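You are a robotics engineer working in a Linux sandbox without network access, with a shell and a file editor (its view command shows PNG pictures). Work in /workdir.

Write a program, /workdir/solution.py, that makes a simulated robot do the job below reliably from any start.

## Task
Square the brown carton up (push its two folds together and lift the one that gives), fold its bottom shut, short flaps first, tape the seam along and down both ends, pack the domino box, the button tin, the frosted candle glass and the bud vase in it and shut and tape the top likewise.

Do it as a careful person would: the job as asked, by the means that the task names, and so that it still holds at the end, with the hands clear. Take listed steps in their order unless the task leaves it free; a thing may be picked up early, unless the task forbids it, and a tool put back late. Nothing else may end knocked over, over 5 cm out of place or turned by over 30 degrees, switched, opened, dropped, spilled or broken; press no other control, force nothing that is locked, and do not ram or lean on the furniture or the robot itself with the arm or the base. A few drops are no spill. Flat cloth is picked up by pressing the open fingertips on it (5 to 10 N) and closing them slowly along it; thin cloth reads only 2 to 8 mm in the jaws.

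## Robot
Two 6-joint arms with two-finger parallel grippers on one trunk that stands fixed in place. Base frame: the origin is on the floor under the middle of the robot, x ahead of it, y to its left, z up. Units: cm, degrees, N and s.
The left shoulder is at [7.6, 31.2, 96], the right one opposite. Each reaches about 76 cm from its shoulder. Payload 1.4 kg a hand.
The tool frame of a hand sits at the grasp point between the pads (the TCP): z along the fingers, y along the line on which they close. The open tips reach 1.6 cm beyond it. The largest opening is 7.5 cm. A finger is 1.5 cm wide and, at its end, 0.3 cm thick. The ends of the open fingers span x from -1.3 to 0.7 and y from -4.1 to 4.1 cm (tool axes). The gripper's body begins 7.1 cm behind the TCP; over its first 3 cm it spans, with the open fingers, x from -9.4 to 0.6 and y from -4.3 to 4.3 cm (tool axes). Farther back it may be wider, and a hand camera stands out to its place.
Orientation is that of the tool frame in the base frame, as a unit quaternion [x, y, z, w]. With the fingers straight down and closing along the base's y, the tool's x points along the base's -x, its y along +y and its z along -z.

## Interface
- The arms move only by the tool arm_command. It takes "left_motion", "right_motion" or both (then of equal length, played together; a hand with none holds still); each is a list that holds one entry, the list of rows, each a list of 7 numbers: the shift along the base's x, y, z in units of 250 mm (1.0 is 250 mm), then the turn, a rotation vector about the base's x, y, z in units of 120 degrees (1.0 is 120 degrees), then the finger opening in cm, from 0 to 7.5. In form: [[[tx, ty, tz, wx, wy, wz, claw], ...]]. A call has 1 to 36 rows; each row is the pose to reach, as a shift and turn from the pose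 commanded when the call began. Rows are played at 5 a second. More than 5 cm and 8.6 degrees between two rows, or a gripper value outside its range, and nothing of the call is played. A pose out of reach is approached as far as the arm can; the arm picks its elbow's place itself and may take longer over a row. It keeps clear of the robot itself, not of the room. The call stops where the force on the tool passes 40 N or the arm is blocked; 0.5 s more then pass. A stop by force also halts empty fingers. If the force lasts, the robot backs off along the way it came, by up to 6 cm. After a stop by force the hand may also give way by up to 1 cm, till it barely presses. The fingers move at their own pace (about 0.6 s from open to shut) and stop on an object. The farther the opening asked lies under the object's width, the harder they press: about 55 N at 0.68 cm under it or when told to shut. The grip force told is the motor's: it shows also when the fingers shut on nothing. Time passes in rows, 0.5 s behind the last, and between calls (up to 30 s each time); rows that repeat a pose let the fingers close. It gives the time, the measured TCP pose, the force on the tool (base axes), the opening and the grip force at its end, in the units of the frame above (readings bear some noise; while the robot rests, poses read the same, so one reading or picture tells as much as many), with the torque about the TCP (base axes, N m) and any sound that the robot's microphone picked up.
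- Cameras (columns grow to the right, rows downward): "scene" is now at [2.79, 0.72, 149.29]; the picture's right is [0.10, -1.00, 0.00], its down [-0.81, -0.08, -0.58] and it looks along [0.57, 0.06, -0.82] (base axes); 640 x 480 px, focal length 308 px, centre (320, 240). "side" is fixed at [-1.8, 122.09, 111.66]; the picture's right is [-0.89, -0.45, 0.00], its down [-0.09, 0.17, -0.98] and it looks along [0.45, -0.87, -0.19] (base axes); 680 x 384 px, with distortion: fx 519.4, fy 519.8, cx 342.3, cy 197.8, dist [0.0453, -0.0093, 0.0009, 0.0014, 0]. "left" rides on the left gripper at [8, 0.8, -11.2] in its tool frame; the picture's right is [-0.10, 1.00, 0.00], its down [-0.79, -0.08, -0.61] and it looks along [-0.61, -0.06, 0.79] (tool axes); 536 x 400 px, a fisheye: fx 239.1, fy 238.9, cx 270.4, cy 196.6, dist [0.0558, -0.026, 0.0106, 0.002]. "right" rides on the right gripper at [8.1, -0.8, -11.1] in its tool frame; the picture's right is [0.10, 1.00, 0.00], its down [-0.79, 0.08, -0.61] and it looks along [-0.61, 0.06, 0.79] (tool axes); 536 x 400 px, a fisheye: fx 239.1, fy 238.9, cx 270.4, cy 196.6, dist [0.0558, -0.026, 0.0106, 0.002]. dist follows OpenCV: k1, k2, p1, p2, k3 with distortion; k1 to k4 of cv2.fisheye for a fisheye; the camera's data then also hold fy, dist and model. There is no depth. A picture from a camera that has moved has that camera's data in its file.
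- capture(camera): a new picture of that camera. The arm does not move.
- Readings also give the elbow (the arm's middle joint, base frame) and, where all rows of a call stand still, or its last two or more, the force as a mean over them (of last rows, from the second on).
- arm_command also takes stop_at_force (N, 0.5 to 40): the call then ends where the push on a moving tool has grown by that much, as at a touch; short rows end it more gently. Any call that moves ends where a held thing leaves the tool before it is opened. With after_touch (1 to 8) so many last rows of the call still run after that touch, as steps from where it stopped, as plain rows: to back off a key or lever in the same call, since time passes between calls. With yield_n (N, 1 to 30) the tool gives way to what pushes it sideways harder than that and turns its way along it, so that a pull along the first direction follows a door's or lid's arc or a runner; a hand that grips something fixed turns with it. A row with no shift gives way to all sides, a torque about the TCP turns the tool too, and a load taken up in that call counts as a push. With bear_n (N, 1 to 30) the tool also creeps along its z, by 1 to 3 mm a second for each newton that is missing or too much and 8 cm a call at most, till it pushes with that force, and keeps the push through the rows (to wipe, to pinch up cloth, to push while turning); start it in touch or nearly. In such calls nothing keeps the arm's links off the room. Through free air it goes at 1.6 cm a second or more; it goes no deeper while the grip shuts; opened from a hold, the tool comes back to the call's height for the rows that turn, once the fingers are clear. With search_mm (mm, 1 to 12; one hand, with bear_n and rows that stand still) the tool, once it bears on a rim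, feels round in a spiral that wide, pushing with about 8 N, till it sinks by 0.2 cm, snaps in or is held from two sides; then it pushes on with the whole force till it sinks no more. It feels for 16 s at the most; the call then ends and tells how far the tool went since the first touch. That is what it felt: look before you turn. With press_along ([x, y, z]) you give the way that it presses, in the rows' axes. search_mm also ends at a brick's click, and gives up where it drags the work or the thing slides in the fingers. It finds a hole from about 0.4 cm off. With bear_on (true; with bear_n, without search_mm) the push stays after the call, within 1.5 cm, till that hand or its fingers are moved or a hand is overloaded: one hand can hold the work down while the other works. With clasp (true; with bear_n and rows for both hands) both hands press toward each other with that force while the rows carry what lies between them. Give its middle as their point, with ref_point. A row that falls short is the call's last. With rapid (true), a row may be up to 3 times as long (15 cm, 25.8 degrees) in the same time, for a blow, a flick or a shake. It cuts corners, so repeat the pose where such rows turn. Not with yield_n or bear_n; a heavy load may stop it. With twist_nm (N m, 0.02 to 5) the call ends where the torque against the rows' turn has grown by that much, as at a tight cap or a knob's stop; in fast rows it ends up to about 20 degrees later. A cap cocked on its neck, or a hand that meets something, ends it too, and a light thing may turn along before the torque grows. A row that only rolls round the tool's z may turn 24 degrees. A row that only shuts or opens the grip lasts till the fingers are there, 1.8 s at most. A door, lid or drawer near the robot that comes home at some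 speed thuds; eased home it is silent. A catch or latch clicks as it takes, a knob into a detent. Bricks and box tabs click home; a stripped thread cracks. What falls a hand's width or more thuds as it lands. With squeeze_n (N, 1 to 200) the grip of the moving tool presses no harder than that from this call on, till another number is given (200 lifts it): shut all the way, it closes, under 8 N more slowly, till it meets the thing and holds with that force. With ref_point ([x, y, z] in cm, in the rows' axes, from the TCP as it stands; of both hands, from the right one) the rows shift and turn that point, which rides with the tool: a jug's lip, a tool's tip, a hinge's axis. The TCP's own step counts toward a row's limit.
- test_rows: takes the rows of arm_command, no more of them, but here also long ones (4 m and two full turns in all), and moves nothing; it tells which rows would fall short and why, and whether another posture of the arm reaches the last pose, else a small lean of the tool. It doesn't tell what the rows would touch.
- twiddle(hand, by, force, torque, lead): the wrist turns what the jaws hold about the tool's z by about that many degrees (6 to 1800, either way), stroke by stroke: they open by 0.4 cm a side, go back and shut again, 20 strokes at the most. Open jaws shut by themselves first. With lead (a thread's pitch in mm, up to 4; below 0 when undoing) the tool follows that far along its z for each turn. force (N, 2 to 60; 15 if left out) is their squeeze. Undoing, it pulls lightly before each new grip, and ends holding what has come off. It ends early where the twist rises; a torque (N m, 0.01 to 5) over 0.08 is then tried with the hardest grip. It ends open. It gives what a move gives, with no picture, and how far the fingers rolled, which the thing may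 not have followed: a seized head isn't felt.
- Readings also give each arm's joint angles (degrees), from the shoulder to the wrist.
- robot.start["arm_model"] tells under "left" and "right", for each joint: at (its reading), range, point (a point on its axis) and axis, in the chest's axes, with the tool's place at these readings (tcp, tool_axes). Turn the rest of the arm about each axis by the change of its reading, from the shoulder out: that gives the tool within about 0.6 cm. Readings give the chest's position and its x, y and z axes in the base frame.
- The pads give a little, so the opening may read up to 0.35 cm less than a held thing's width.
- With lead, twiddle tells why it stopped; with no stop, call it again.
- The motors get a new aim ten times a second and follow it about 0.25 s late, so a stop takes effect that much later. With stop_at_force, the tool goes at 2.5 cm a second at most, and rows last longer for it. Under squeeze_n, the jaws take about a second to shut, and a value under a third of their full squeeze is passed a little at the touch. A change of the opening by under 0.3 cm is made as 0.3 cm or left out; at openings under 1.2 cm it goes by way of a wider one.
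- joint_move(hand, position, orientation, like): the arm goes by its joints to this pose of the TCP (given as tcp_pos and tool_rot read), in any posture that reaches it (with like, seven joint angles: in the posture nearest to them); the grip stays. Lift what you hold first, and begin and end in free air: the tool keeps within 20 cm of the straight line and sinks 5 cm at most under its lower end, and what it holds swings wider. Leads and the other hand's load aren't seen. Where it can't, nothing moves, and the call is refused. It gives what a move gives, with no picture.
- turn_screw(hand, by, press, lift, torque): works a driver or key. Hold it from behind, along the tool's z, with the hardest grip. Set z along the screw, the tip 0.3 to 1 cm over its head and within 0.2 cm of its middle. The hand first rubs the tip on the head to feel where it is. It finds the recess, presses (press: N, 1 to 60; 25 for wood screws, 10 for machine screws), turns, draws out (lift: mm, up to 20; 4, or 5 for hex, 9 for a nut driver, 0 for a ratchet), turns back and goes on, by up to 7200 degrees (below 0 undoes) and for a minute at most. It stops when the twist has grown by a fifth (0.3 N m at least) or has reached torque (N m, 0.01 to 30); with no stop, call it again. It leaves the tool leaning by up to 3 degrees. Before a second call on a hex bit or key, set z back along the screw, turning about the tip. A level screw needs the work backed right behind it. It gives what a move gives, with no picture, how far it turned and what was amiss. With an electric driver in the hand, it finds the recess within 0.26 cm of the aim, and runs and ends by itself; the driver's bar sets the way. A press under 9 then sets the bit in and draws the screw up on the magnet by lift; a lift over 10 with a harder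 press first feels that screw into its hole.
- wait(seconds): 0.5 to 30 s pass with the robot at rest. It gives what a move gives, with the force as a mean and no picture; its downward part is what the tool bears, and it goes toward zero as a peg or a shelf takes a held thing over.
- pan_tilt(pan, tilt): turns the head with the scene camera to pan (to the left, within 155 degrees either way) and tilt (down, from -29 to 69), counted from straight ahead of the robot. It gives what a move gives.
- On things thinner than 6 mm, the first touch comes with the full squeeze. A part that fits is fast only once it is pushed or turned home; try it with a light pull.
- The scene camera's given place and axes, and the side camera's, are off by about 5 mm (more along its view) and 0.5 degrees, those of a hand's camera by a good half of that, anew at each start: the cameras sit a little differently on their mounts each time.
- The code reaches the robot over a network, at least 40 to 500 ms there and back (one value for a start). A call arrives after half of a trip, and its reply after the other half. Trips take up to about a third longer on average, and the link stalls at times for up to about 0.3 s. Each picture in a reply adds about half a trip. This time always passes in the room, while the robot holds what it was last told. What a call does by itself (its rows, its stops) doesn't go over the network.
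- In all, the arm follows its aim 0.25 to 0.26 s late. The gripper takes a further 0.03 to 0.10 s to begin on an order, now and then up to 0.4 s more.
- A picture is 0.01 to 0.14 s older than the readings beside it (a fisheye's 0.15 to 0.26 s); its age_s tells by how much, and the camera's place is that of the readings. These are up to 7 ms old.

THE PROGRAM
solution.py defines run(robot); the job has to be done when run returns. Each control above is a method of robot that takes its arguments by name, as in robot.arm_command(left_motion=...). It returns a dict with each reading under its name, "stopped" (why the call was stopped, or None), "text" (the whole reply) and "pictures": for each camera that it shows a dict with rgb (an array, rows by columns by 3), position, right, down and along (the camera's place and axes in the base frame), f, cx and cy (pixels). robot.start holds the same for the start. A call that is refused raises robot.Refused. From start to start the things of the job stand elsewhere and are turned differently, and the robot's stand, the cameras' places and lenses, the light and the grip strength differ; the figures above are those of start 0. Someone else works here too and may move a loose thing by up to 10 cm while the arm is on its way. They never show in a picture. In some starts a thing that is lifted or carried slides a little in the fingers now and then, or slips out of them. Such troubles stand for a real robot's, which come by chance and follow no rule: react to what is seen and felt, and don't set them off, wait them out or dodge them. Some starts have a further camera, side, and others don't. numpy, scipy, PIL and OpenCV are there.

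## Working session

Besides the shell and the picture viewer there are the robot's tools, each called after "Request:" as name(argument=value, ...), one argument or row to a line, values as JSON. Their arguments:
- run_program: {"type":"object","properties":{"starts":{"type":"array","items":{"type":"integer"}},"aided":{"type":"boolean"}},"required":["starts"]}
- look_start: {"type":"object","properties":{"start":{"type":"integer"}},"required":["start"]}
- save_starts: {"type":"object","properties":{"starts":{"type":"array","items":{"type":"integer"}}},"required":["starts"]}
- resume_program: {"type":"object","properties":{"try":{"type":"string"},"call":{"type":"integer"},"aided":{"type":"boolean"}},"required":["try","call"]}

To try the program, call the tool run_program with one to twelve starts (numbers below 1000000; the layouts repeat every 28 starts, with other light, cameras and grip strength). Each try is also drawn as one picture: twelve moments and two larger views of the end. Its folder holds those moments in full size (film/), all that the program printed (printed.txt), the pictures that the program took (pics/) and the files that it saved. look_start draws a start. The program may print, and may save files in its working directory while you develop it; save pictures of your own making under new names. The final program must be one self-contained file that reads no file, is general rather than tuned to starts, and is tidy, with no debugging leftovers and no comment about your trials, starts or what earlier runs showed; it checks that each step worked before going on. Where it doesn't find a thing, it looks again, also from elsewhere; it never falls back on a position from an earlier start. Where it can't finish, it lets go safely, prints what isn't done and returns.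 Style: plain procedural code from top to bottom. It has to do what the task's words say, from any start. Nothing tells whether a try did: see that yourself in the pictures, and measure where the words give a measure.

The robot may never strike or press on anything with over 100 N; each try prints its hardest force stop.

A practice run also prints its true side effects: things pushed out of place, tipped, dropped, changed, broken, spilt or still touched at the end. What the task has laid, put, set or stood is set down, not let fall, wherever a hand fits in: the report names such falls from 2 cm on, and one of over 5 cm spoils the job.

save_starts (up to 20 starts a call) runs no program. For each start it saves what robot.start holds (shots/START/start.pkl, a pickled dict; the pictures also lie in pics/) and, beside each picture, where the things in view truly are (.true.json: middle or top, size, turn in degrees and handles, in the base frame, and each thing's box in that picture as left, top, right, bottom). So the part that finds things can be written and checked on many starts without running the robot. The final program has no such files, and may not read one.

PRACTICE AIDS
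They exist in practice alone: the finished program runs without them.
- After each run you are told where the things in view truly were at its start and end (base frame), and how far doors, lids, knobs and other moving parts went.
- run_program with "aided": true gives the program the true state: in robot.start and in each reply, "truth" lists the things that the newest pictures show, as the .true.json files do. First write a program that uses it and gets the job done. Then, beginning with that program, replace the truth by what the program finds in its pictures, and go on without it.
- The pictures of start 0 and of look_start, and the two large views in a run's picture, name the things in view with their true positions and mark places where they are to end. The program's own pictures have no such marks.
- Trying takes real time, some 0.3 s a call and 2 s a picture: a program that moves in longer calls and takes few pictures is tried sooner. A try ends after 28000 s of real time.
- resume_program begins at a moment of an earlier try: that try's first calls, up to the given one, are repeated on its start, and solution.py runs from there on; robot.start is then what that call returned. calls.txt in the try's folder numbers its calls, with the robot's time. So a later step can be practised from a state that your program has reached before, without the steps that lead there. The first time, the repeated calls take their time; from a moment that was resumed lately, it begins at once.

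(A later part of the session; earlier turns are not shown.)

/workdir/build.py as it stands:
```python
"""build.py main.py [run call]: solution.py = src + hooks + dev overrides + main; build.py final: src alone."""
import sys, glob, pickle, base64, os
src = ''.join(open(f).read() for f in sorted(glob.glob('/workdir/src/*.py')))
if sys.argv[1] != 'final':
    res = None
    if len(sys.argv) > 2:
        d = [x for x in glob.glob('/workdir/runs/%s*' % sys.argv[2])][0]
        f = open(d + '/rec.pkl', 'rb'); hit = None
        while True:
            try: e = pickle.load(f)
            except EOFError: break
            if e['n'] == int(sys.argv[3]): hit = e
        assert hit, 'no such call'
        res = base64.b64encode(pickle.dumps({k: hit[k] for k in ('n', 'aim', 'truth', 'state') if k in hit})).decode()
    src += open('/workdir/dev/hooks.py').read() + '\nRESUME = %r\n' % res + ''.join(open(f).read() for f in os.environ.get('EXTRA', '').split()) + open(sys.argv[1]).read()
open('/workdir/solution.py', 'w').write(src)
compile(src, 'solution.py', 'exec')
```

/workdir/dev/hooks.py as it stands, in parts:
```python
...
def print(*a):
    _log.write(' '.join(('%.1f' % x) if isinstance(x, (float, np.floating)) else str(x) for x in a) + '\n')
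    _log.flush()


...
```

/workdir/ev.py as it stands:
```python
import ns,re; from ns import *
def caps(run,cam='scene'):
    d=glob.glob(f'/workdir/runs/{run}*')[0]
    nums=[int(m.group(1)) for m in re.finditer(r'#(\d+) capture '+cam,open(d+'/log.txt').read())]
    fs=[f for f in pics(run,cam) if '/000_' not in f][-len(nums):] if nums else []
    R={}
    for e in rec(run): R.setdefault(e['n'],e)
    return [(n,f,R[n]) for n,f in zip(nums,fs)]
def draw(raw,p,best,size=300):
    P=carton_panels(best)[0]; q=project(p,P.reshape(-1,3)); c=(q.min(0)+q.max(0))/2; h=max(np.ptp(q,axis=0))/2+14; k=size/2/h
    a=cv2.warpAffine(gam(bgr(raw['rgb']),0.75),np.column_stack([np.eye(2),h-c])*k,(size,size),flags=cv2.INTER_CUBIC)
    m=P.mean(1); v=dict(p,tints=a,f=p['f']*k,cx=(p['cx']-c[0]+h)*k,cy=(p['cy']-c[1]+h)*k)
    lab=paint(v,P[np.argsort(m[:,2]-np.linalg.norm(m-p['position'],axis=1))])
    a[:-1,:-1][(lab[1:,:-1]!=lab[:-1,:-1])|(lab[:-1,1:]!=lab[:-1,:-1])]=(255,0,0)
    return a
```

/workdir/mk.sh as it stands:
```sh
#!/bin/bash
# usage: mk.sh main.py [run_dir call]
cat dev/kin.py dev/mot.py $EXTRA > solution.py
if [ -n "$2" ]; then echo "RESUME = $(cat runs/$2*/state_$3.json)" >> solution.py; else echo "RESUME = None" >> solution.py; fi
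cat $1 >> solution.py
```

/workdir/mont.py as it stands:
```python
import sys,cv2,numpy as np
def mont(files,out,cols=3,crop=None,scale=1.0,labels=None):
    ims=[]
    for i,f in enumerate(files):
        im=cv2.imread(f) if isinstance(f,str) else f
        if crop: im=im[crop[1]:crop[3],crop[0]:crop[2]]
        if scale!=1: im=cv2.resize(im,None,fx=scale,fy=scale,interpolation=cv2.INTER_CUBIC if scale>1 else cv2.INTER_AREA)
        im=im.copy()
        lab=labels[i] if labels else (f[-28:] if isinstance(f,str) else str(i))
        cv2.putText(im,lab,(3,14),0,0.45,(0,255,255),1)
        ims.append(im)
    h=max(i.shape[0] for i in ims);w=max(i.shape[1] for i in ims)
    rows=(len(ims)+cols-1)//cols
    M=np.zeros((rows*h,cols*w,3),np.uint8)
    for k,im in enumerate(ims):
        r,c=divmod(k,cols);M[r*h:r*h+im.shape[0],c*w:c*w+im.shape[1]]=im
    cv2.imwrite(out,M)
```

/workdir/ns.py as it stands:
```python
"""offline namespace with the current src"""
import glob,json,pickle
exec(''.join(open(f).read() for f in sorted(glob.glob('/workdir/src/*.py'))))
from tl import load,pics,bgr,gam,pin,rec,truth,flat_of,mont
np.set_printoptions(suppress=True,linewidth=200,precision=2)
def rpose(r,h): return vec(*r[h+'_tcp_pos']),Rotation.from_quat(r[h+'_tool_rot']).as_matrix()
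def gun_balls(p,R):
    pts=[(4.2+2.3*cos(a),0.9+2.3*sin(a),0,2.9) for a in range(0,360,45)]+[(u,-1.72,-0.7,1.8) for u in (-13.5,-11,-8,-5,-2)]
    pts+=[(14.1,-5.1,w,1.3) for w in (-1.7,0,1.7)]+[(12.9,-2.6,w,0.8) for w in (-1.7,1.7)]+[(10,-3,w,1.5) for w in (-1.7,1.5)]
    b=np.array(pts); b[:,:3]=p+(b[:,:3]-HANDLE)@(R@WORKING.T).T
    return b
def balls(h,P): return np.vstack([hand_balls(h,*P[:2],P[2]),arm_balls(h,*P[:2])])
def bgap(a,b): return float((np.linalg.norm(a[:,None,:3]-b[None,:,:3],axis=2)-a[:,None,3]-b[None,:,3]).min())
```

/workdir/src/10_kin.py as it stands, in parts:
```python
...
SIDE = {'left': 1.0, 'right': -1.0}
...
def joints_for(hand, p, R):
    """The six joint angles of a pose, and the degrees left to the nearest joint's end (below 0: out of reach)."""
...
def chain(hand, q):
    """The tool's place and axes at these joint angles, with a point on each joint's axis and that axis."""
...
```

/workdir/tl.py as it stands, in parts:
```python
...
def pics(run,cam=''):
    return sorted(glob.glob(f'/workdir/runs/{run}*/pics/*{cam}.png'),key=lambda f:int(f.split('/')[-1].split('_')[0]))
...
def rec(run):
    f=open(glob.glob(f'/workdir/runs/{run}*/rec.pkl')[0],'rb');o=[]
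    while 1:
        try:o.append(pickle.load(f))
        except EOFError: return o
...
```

View /workdir/runs/097_start30/film.png

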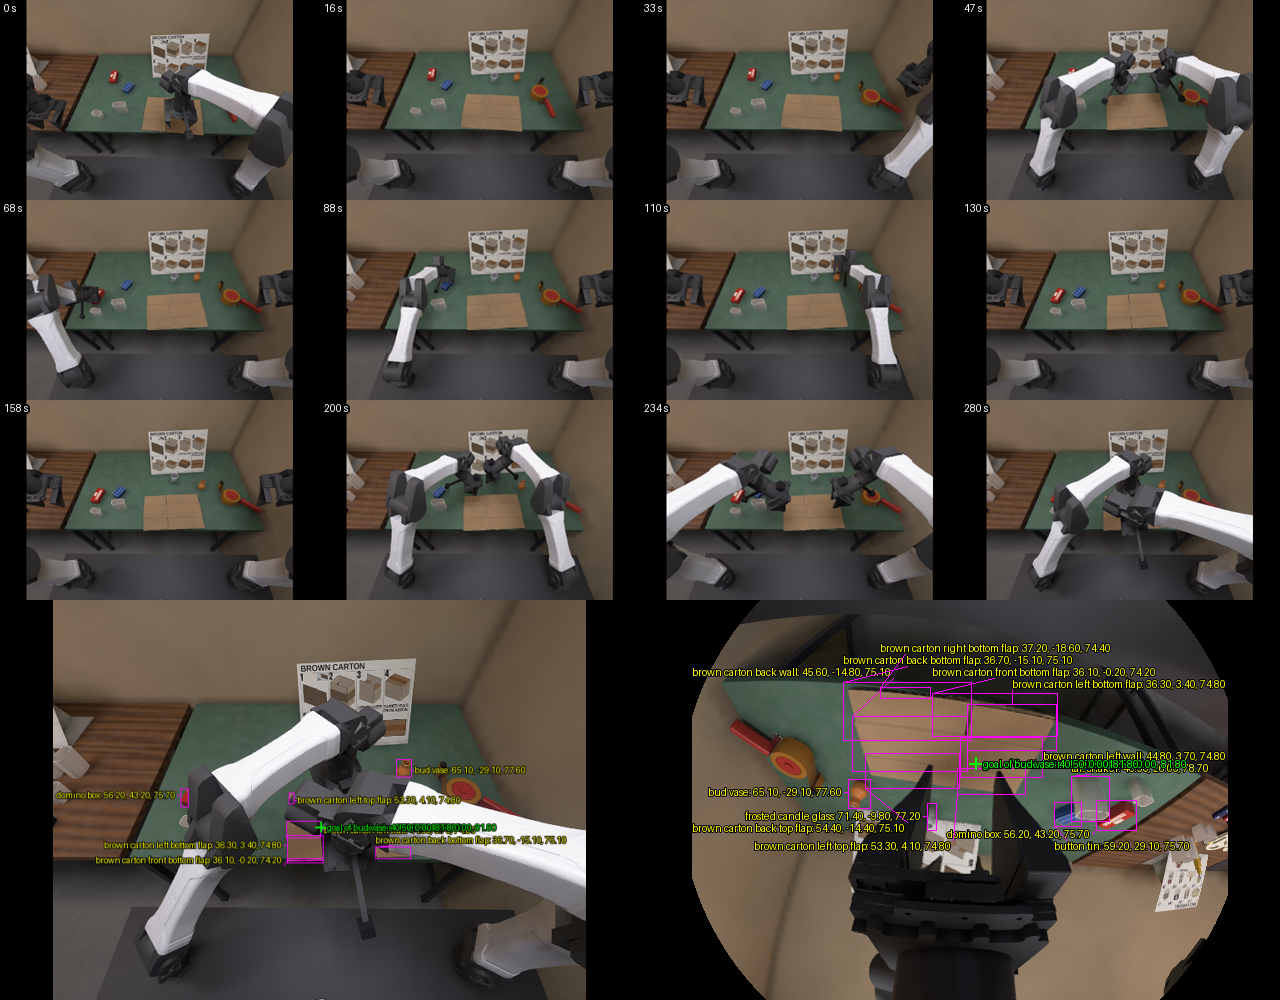

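```bash
cd /workdir && cat tl.py | sed -n 1,60p; cat > t1.py <<'E'
from ns import *
for run in ('097_start30','097_start3/','097_start5','097_start0'):
    last=None
    for e in rec(run.rstrip('/') if run!='097_start3/' else '097_start3/'):
        L=e['state']['LAG']; k=np.hstack([L['left'].ravel(),L['right'].ravel()])
        if last is not None and np.abs(k-last).max()>0.5:
            h='left' if np.abs(k-last)[:12].max()>0.5 else 'right'
            print(run,e['n'],h,L[h][0].round(1),L[h][1].round(1),joints_for(h,*e['aim'][h][:2])[0].round(0))
        last=k
E
./py t1.py
```

```text
import json,glob,cv2,numpy as np,pickle
exec(open('/workdir/dev/kin.py').read());exec(open('/workdir/dev/cam.py').read())
from mont import mont
np.set_printoptions(suppress=True,linewidth=200,precision=2)
def load(f):
    p=json.load(open(f[:-4]+'.json'))
    p={k:(np.array(v) if isinstance(v,list) else v) for k,v in p.items()}
    p['rgb']=cv2.imread(f)[...,::-1].copy();return p
def pics(run,cam=''):
    return sorted(glob.glob(f'/workdir/runs/{run}*/pics/*{cam}.png'),key=lambda f:int(f.split('/')[-1].split('_')[0]))
def bgr(a): return np.ascontiguousarray(a[...,::-1])
def gam(a,g=0.6): return (255*(a/255.)**g).astype(np.uint8)
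def pin(p,target,fov=30,n=400,up=Z):
    a=unit(np.asarray(target,float)-p['position']);u=unit(np.cross(a,up));v=np.cross(a,u)
    s=np.linspace(-1,1,n)*np.tan(np.radians(fov/2))
    return plane_view(p,p['position']+a,u,v,s,s)
def rec(run):
    f=open(glob.glob(f'/workdir/runs/{run}*/rec.pkl')[0],'rb');o=[]
    while 1:
        try:o.append(pickle.load(f))
        except EOFError: return o
def trace(run,a=0,b=999,names=('left wall',)):
    for e in rec(run):
        if a<=e['n']<=b:
            r=e['r'];T=e['truth'];c=T.get('brown carton',{})
            print(e['n'],r['time'],'L',r['left_tcp_pos'],r['left_force'],'R',r['right_tcp_pos'],r['right_force'],[T.get('brown carton '+n,{}).get('now') for n in names],c.get('centre'),c.get('yaw'),c.get('tilt'))
def truth(s):
    T={}
    for f in glob.glob(f'/workdir/shots/{s}/pics/*.true.json'):
        t=json.load(open(f))
        for e in (t if isinstance(t,list) else t['things']): T[e['name']]=e
    return T
def flat_of(s):
    """middle of the front wall and its yaw"""
    T=truth(s)
    if 'brown carton' in T: return np.array(T['brown carton']['centre']),T['brown carton']['yaw']
    offs={'front bottom flap':(0,-8.9),'front top flap':(0,8.85),'left wall':(-3.5,0),'back wall':(15,0),'back bottom flap':(15,-8.85),'back top flap':(15,8.9),'left bottom flap':(-3.5,-8.5),'right bottom flap':(18.5,-8.6)}
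    a=[(offs[k[13:]],t['centre'][:2]) for k,t in T.items() if k[13:] in offs]
    P=np.array([x[0] for x in a]);Q=np.array([x[1] for x in a])
    p,q=P-P.mean(0),Q-Q.mean(0)
    yaw=np.degrees(np.arctan2((p[:,0]*q[:,1]-p[:,1]*q[:,0]).sum(),(p*q).sum()))
    c=Q.mean(0)-rot(Z,yaw)[:2,:2]@P.mean(0)
    return np.array([*c,74.2]),yaw
097_start30 10 right [0.3 0.9 0.8 1.3 0.9 0.4] [0.2 0.9 1.6 0.2 0.8 0.9] [-16.  56.  62.  62.  90. -22.]
097_start30 11 right [0.3 0.8 0.8 1.1 0.6 0.4] [0.2 0.9 1.1 0.2 0.8 1.1] [-16.  56.  62.  62.  90. -22.]
097_start30 31 left [0.2 3.2 0.8 2.3 0.8 0.9] [0.2 0.9 4.  1.3 0.8 0.9] [ -3.  80.  27.  19.  98. -11.]
097_start30 46 left [0.2 1.5 0.9 2.6 0.8 0.4] [0.2 0.9 4.  1.4 0.8 0.6] [  4.  72.  37.  30.  76. -16.]
097_start30 47 left [0.2 1.5 0.  2.6 0.6 0.4] [0.2 1.7 4.  0.2 0.8 0.6] [  4.  72.  37.  30.  76. -16.]
097_start30 61 right [0.  1.3 0.5 1.1 0.5 0.5] [0.2 0.9 1.1 1.9 0.8 1.1] [ 2. 66. 53.  1. 92.  1.]
097_start30 62 right [0.  1.9 0.  1.1 0.3 0.4] [0.4 0.9 1.1 0.7 0.8 1.1] [ 2. 66. 53.  1. 92.  1.]Traceback (most recent call last):
  File "/workdir/t1.py", line 4, in <module>
    for e in rec(run.rstrip('/') if run!='097_start3/' else '097_start3/'):
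             ~~~^^^^^^^^^^^^^^^^^^^^^^^^^^^^^^^^^^^^^^^^^^^^^^^^^^^^^^^^^^
  File "/workdir/tl.py", line 18, in rec
    f=open(glob.glob(f'/workdir/runs/{run}*/rec.pkl')[0],'rb');o=[]
           ~~~~~~~~~~~~~~~~~~~~~~~~~~~~~~~~~~~~~~~~~~^^^
IndexError: list index out of range
```

```bash
cd /workdir && python - <<'E'
s=open('tl.py').read()
s=s.replace("def pics(run,cam=''):\n    return sorted(glob.glob(f'/workdir/runs/{run}*/pics/*{cam}.png')","def rdir(run):\n    import os\n    return f'/workdir/runs/{run}' if os.path.isdir(f'/workdir/runs/{run}') else sorted(glob.glob(f'/workdir/runs/{run}*'))[0]\ndef pics(run,cam=''):\n    return sorted(glob.glob(f'{rdir(run)}/pics/*{cam}.png')")
s=s.replace("glob.glob(f'/workdir/runs/{run}*/rec.pkl')[0]","rdir(run)+'/rec.pkl'")
open('tl.py','w').write(s)
s=open('ns.py').read().replace("from tl import load,","from tl import rdir,load,");open('ns.py','w').write(s)
s=open('ev.py').read().replace("glob.glob(f'/workdir/runs/{run}*')[0]","rdir(run)");open('ev.py','w').write(s)
s=open('build.py').read().replace("d = [x for x in glob.glob('/workdir/runs/%s*' % sys.argv[2])][0]","d = '/workdir/runs/' + sys.argv[2]\n        d = d if os.path.isdir(d) else sorted(glob.glob(d + '*'))[0]");open('build.py','w').write(s)
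open('lg','w').write('''#!/bin/bash
# lg RUN[_startS] [from-line-pattern] [width] [to-pattern]: compact log
d=/workdir/runs/$1; [ -d $d ] || d=$(ls -d /workdir/runs/$1*/ | head -1)
sed -n "/${2:-.}/,${4:+/}${4:-\\$}${4:+/}p" $d/log.txt | grep -v ' capture ' | grep -v '^ *File\\|^    [~^]' | sed -E 's/ +/ /g; s/\\[ /[/g; s/ \\]/]/g; s/\\. / /g; s/\\.\\]/]/g; s/-0([] ])/0\\1/g; s/ r\\[[^]]*\\]//g; s/ t=[0-9]+ \\|//' | cut -c1-${3:-150}
''')
E
cat > t1.py <<'E'
from ns import *
rows=[]
for run in ('097_start30','097_start3','097_start5','097_start0'):
    prev=None
    for e in rec(run):
        S=e['state']
        for h in SIDE:
            if prev is not None and np.linalg.norm(S['SENT'][h][0]-prev['state']['SENT'][h][0])>0.3 and S['LOAD'][h][0]==0 and pose and rpose(e['r'],h)[0][2]>78.5 and (e['n']<75 or rpose(e['r'],h)[0][2]>100):
                qs=joints_for(h,*S['SENT'][h][:2])[0]; qm=np.array(e['r'][h+'_joint angles'])[[0,1,3,4,5,6]]
                q2=joints_for(h,*rpose(e['r'],h))[0]
                rows.append((run,h,e['n'],qs-qm,S['HEADING'][h].copy(),qm,q2-qm))
        prev=e
print(np.abs(np.array([r[6] for r in rows])).max(0))
import matplotlib
E
./py t1.py 2>&1 | tail -3; cat > t1b.py <<'E'
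exec(open('t1.py').read().replace('import matplotlib',''))
img=np.full((660,1260,3),255,np.uint8)
col={'097_start30':(0,0,255),'097_start3':(0,150,0),'097_start5':(255,0,0),'097_start0':(0,0,0)}
for j in range(6):
    ox,oy=(j%3)*420,(j//3)*330
    for v in range(-4,5): cv2.line(img,(ox+10,oy+165-v*36),(ox+410,oy+165-v*36),(200,200,200) if v else (90,90,90))
    for run,h,n,d,H,q,_ in rows:
        if abs(H[j])>0.9:
            x=int(ox+20+(q[1]+20)*3.6); y=int(oy+165-np.clip(d[j],-4.4,4.4)*36)
            cv2.drawMarker(img,(x,y),col[run],cv2.MARKER_TRIANGLE_UP if H[j]>0 else cv2.MARKER_TILTED_CROSS,7 if h=='left' else 4)
cv2.imwrite('v/a.png',img)
E
./py t1b.py
```

```text
  File "/workdir/t1.py", line 14, in <module>
    import matplotlib
ModuleNotFoundError: No module named 'matplotlib'
[0.11 0.3  0.54 0.37 0.19 0.2 ]
```

View /workdir/v/a.png

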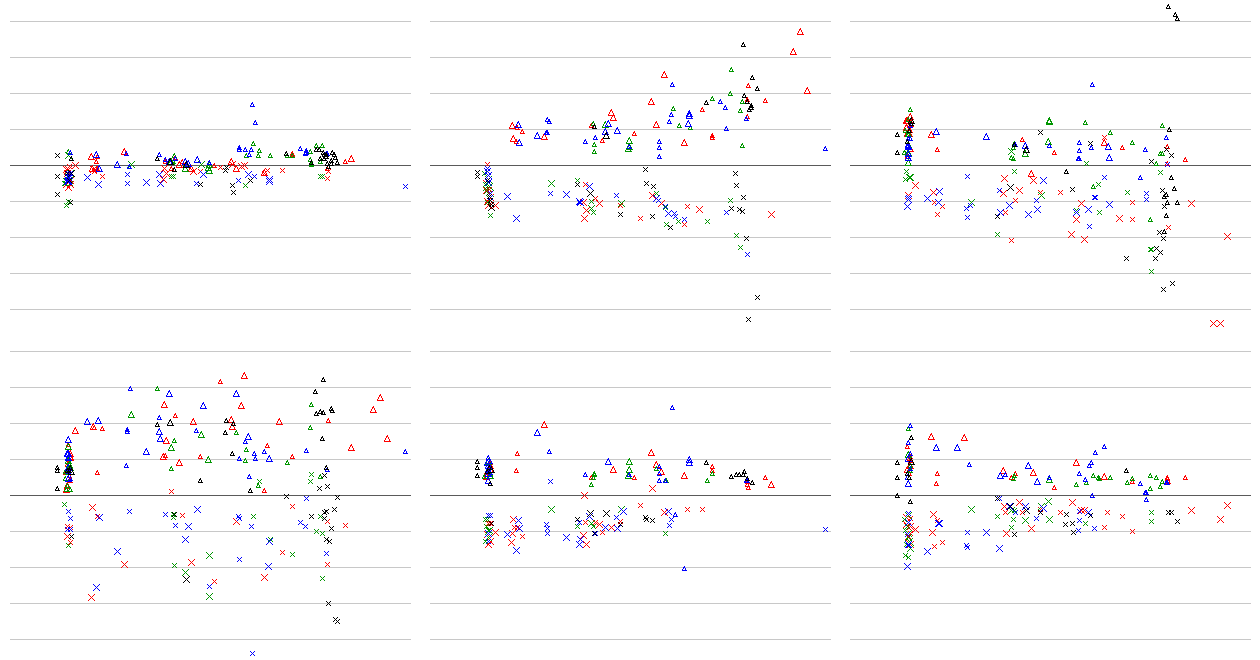

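```bash
cd /workdir && cat > t1c.py <<'E'
exec(open('t1.py').read().replace('import matplotlib',''))
for j in range(6):
    for sgn in (1,-1):
        A=[];b=[]
        for run,h,n,d,H,q,_ in rows:
            if H[j]*sgn>0.9 and q[2]>48 and not (run=='097_start0' and n>55):
                p,R,pts,ax=chain(h,q)
                lever=np.cross(ax[j],(p-10*R[:,2]-4*R[:,0]-pts[j]))@Z
                A.append((1,lever)); b.append(d[j])
        A=np.array(A);b=np.array(b)
        c=np.linalg.lstsq(A,b,rcond=None)[0]; r=b-A@c
        print(j,sgn,len(b),'mean %.2f sd %.2f'%(b.mean(),b.std()),'fit %.2f %.3f'%tuple(c),'res %.2f'%r.std(),'lever',A[:,1].min().round(),A[:,1].max().round(), [round(float(np.mean([d[j] for run,h,n,d,H,q,_ in rows if run==k and H[j]*sgn>0.9 and q[2]>48])),1) for k in ('097_start30','097_start3','097_start5','097_start0')])
E
./py t1c.py; ./lg 097_start3 'MARK handy' 170 | head -24; ./lg 097_start5 'MARK handy' 170 | head -30;  ./lg 097_start0 . 200 | tail -32 | head -24
```

```text
[0.11 0.3  0.54 0.37 0.19 0.2 ]
0 1 69 mean 0.20 sd 0.29 fit 0.20 0.000 res 0.29 lever 0.0 0.0 [0.1, 0.2, 0.3, 0.1]
0 -1 81 mean -0.33 sd 0.25 fit -0.33 0.000 res 0.25 lever 0.0 0.0 [-0.2, -0.3, -0.4, -0.4]
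1 1 61 mean 1.09 sd 0.45 fit -0.18 -0.031 res 0.36 lever -60.0 -27.0 [1.1, 1.1, 1.1, 1.2]
1 -1 89 mean -0.83 sd 0.38 fit -0.06 0.024 res 0.31 lever -54.0 -23.0 [-0.9, -0.8, -0.8, -0.7]
2 1 78 mean 0.62 sd 0.45 fit 0.86 0.009 res 0.45 lever -36.0 -19.0 [0.7, 0.6, 0.6, 0.6]
2 -1 63 mean -0.93 sd 0.57 fit -1.17 -0.008 res 0.57 lever -37.0 -23.0 [-1.1, -0.6, -1.0, -0.9]
3 1 91 mean 1.28 sd 0.73 fit 0.89 -0.094 res 0.68 lever -12.0 2.0 [1.4, 1.0, 1.5, 1.0]
3 -1 64 mean -1.18 sd 0.86 fit -0.97 0.051 res 0.84 lever -12.0 2.0 [-1.2, -1.1, -1.2, -1.0]
4 1 68 mean 0.68 sd 0.51 fit 0.71 0.080 res 0.50 lever -4.0 3.0 [0.7, 0.6, 0.7, 0.7]
4 -1 74 mean -0.84 sd 0.35 fit -0.78 0.032 res 0.34 lever -4.0 3.0 [-0.8, -0.9, -0.9, -0.7]
5 1 69 mean 0.71 sd 0.45 fit 0.70 0.435 res 0.45 lever -0.0 0.0 [0.7, 0.6, 0.7, 0.6]
5 -1 80 mean -0.82 sd 0.43 fit -0.82 -0.376 res 0.43 lever -0.0 0.0 [-0.8, -0.9, -0.9, -0.5]
MARK handy 97 t=185
 see 0.98 [44.1 -8.5 74.3] turn 3.8 shear -88.7 flaps [0.0, 0.0, 0.0, 0.0] ERR [4.3 -3.1] -22.4
 wall 2.0 bot - 0 - - top - - - - [39.9 -5.4 74.7] -63.9
#99 L [42.7 12.9 92.6] e[0 0.1 0.3] F[0 -1 -1] g0.35 | R [46.1 -30.3 93.3] e[0.5 -0.1 1] F[-1 2 -4] g1.22 
#100 L [41.8 12.9 78] e[-0.9 0.1 0.3] F[1 -1 -2] g0.35 | R [45.4 -30 78] e[-0.2 0.2 0.2] F[0 0 0] g1.22 
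#101 L [42.5 12.7 75.9] e[-0.2 -0.1 1] F[0 -1 -4] g0.35 | R [46.1 -30.1 75.6] e[0.6 0.1 0.7] F[-1 1 -2] g1.22 
#102 L [43 10.5 76.5] e[0.2 3 -0.3] F[0 -9 -5] g0.29 | R [45.8 -27.7 75.9] e[0.9 -3.3 0] F[0 8 -4] g1.13 
#103 L [43.2 3.4 77.1] e[0.2 0.2 0.8] F[0 -2 -3] g0.35 | R [46 -24.5 89.1] e[0.6 0.1 1] F[-1 1 -3] g1.33 
 wall 2.0 bot 0 0 0 - top 0 0 0 0 [40.3 -6.1 74.7] -63.4
span 36.8 29.1
#104 L [43.6 0.8 77.1] e[0.5 0.3 1.4] F[0 -4 -5] g0.35 | R [46.1 -23.2 91.2] e[0.6 0.2 0.9] F[-1 1 -3] g1.33 
 wall 2.0 bot 0 0 0 - top 0 0 0 0 [40.5 -7.3 74.7] -65.2
#105 R [45.9 -22.6 87.9] e[0.2 0.6 0.5] F[-1 -1 -1] g1.33 
#106 L [36.5 12.3 97] e[-0.3 -0.1 -0.1] F[0 0 1] g0.35 
#107 R [45.1 -11.8 84.7] e[0.5 0.2 0.5] F[-1 1 -1] g1.33 
 wall 2.0 bot 0 0 0 - top 0 0 0 0 [40.5 -7.3 74.7] -65.2
#108 R [46.1 -26.6 96] e[0.2 0.1 0.4] F[0 1 -1] g1.33 
 wall 2.0 bot 0 0 0 - top 0 0 0 0 [40.5 -7.3 74.7] -65.2
#109 L [29.9 41.9 106.2] e[-0.1 -0.1 0.2] F[1 0 -2] g7.45 | R [30.1 -41.9 107] e[0.1 0.1 0.9] F[1 0 -5] g7.51 
MARK open 109 t=213
 see 0.96 [45 -12.5 74.6] turn 4.9 shear -86.5 flaps [0.0, 0.0, 0.0, 0.0] ERR [4.6 -5.1] -20.0
 wall 2.0 bot - 0 - - top - - - 0 [40.5 -7.3 74.7] -65.2
#111 R [31.5 -22.4 84.2] e[-0.4 0 -0.5] F[0 0 2] g7.51 
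#112 R [32.4 -22.4 78.5] e[-4.5 -1.5 -0.4] F[47 46 -52] g7.48 stopped in row 8 (right hand): the force on the tool passed its limit at 63 N (the reading 
MARK handy 60 t=113
 see 0.98 [43.9 -8.9 74.3] turn 5.2 shear -88.7 flaps [0.0, 0.0, 0.0, 0.0] ERR [1.4 -1.4] -12.1
 wall 2.0 bot - 0 - 0 top - - - - [42.5 -7.5 74.7] -72.6
#62 L [42.1 12.3 91.9] e[0.1 -0.1 -0.4] F[0 1 2] g0.40 | R [45.2 -30.5 92.3] e[-0.7 0.1 0] F[1 0 1] g1.20 
#63 L [41.8 12.3 77.5] e[-0.2 -0.1 -0.3] F[0 1 1] g0.40 | R [45.8 -30.6 77.9] e[-0.1 0 0.2] F[0 0 -1] g1.20 
#64 L [42.1 12.1 75.6] e[0.2 -0.3 0.6] F[0 -1 -2] g0.40 | R [46.3 -30.7 76] e[0.3 -0.1 1] F[0 1 -4] g1.20 
#65 L [42.6 10.2 75.7] e[0 3.3 -0.9] F[1 -8 -4] g0.34 | R [45.7 -28 76.1] e[0.9 -3.1 -0.1] F[0 7 -3] g1.14 
#66 L [43.1 5.6 75.7] e[0.1 2.9 -0.2] F[1 -9 -5] g0.39 | R [45.5 -26.8 87.8] e[0.1 -1.6 -0.7] F[0 3 0] g1.38 
 wall 55.1 bot 0 0 0 0 top 0 0 0 0 [42.4 -7 80.6] -72.3
span 36.8 33.3
#67 L [43.6 2.9 75.8] e[0.5 2.9 0.3] F[0 -9 -7] g0.40 | R [45.3 -24.9 90] e[-0.2 -0.9 -0.6] F[0 1 1] g1.39 
 wall 75.5 bot 0 0 0 0 top 0 0 0 0 [42.4 -6 81.7] -69.7
#68 R [45.4 -24.1 90] e[-0.4 -0.4 2.3] F[0 2 -9] g1.42 
#69 L [36.8 14.3 96] e[0.3 0 0.3] F[0 -1 -1] g0.40 
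#70 R [44.4 -12.6 85] e[0.1 -0.1 0.5] F[0 1 -2] g1.40 
 wall 56.1 bot 0 0 0 0 top - 0 0 0 [41.9 0.1 80.6] -11.9
#71 R [45.9 -27.1 96] e[-0.1 0.1 0] F[0 0 0] g1.40 
 wall 43.9 bot 0 0 0 0 top - 0 0 0 [42 -1.1 79.6] -38.0
#72 L [29.8 41.8 106.1] e[-0.2 -0.2 0.1] F[0 0 -1] g7.46 | R [29.8 -41.6 106.6] e[-0.2 0.3 0.6] F[1 -1 -4] g7.50 
MARK open 72 t=143
 see 0.78 [41.6 -0.2 81.6] turn 4.9 shear -14.9 flaps [0.0, 0.0, 0.0, 0.0] ERR [-1.9 -2.9] -1.0
 wall 43.9 bot - 0 0 0 top - - 0 - [43.5 2.6 79.6] -84.1
#74 R [27.8 -4.7 98.4] e[-0.2 -0.2 -0.1] F[4 3 -2] g7.50 
#75 R [33 -2.9 92.9] e[-0.1 0 0.1] F[1 1 -1] g7.50 
 wall 43.9 bot 0 0 0 0 top - 0 0 0 [43.5 2.6 79.6] -84.1
#76 R [32.8 -3.1 92.5] e[-0.2 -0.2 -0.3] F[2 2 -1] g0.00 
 wall 43.9 bot 0 0 0 0 top - 0 0 0 [43.5 2.6 79.6] -84.1
#77 R [49.2 -3.5 99.9] e[0.1 0 0.3] F[0 0 0] g0.00 
 wall 43.9 bot - 0 0 0 top 0 0 0 0 [43.5 2.6 79.6] -84.1
#78 R [49.6 -3.5 95.9] e[-0.3 0 -0.5] F[1 0 1] g0.00 
#66 R [63.9 -16.8 80.4] e[-0.1 0 0.1] F[1 0 -1] g7.45 
#67 R [64.2 -16.6 80.5] e[0.2 0.1 0.2] F[0 0 0] g3.35 
width 3.4
 bud vase c=[64.4, -16.4, 77.7] y=-178.0 t=3
#68 R [64 -16.7 79.7] e[-0.1 0.1 -0.6] F[0 0 1] g7.50 
#69 R [64.1 -16.6 83.5] e[0.1 0.1 0.2] F[1 0 -1] g7.50 
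#70 R [56.9 -18.2 101.6] e[-0.3 0.1 0.6] F[2 1 -1] g7.50 
#71 R [29.3 -41.6 106.5] e[-0.7 0.4 0.5] F[2 -1 -4] g7.50 
 look box [-0.1, 0.0] 1; tin [0.3, -0.1] -3; vase [-0.1, 0.2]; glass [-0.1, 0.5]; tall [0.4, 0.0] -8; short [0.3, -0.1] 0; gun [-0.4, 1.1] 1
plan bud vase ('right', (45, 35, 0, 0, 0), (array([67., -20]), np.float64(-35.69005982501396)))
#73 R [63.2 -16 83] e[-0.9 0.1 -1.2] F[0 -1 2] g7.50 
#74 R [64.7 -15.8 84.9] e[0.6 0.3 0.7] F[0 0 -1] g7.50 
#75 R [63.4 -16.3 83.6] e[-0.7 -0.2 -0.6] F[1 0 0] g7.50 
hand sees bud vase 7.7 [0.9 0.4] 0.0
#77 R [63.9 -16.2 80.2] e[-0.4 0 -0.1] F[1 0 0] g7.50 
#78 R [64.1 -16.2 80.2] e[-0.1 0 -0.1] F[0 0 0] g0.00 stopped in row 1 (right hand): the held thing left the tool; the commanded pose is now the 
Traceback (most recent call last):
```

```bash
cd /workdir && for s in 3 5 0; do grep -h 'calibrate\| look' runs/097_start$s/log.txt | head -4 | cut -c1-170; done
```

```text
    look box [0.2, 0.4] 0; tin [0.1, 0.5] -0; vase [-0.0, 0.1]; glass [0.1, 0.2]; tall [0.1, 0.5] -2; short [0.1, 0.6] 2; gun [-0.1, 0.2] 0
calibrate left [0.8 0.5] 6.9
calibrate right [ 0.4 -0.7] 7.9
    look box [-0.5, 0.5] 0; tin [-0.7, 0.5] -0; vase [-0.6, 0.2]; glass [-0.4, 0.3]; tall [-0.6, 0.6] -2; short [-0.6, 0.6] 0; gun [-0.7, 0.3] 0
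    look box [-0.4, -0.8] -1; tin [-0.4, -0.7] 0; vase [-0.4, -0.9]; glass [-0.2, -0.8]; tall [-0.3, -0.5] -4; short [-0.3, -0.5] -1; gun [-0.5, -0.9] 0
calibrate left [0.4 0.6] 6.5
calibrate right [ 0.8 -1.6] 7.4
    look box [-0.4, -0.8] -1; tin [-0.4, -0.7] 0; vase [-0.5, -0.9]; glass [-0.3, -0.7]; tall [-0.3, -0.5] -2; short [-0.3, -0.5] -2; gun [-0.5, -0.9] 1
    look box [-0.1, 0.0] 1; tin [0.3, -0.1] -3; vase [-0.1, 0.2]; glass [-0.1, 0.5]; tall [0.4, 0.0] -8; short [0.3, -0.1] -1; gun [-0.2, 0.8] 0
calibrate left [0.6 0.2] 6.7
calibrate right [ 0.3 -1.5] 8.7
    look box [-0.1, 0.0] 1; tin [0.3, -0.1] -2; vase [-0.2, 0.2]; glass [-0.1, 0.5]; tall [0.4, 0.0] -8; short [0.2, -0.1] -0; gun [-0.2, 0.9] 1
```

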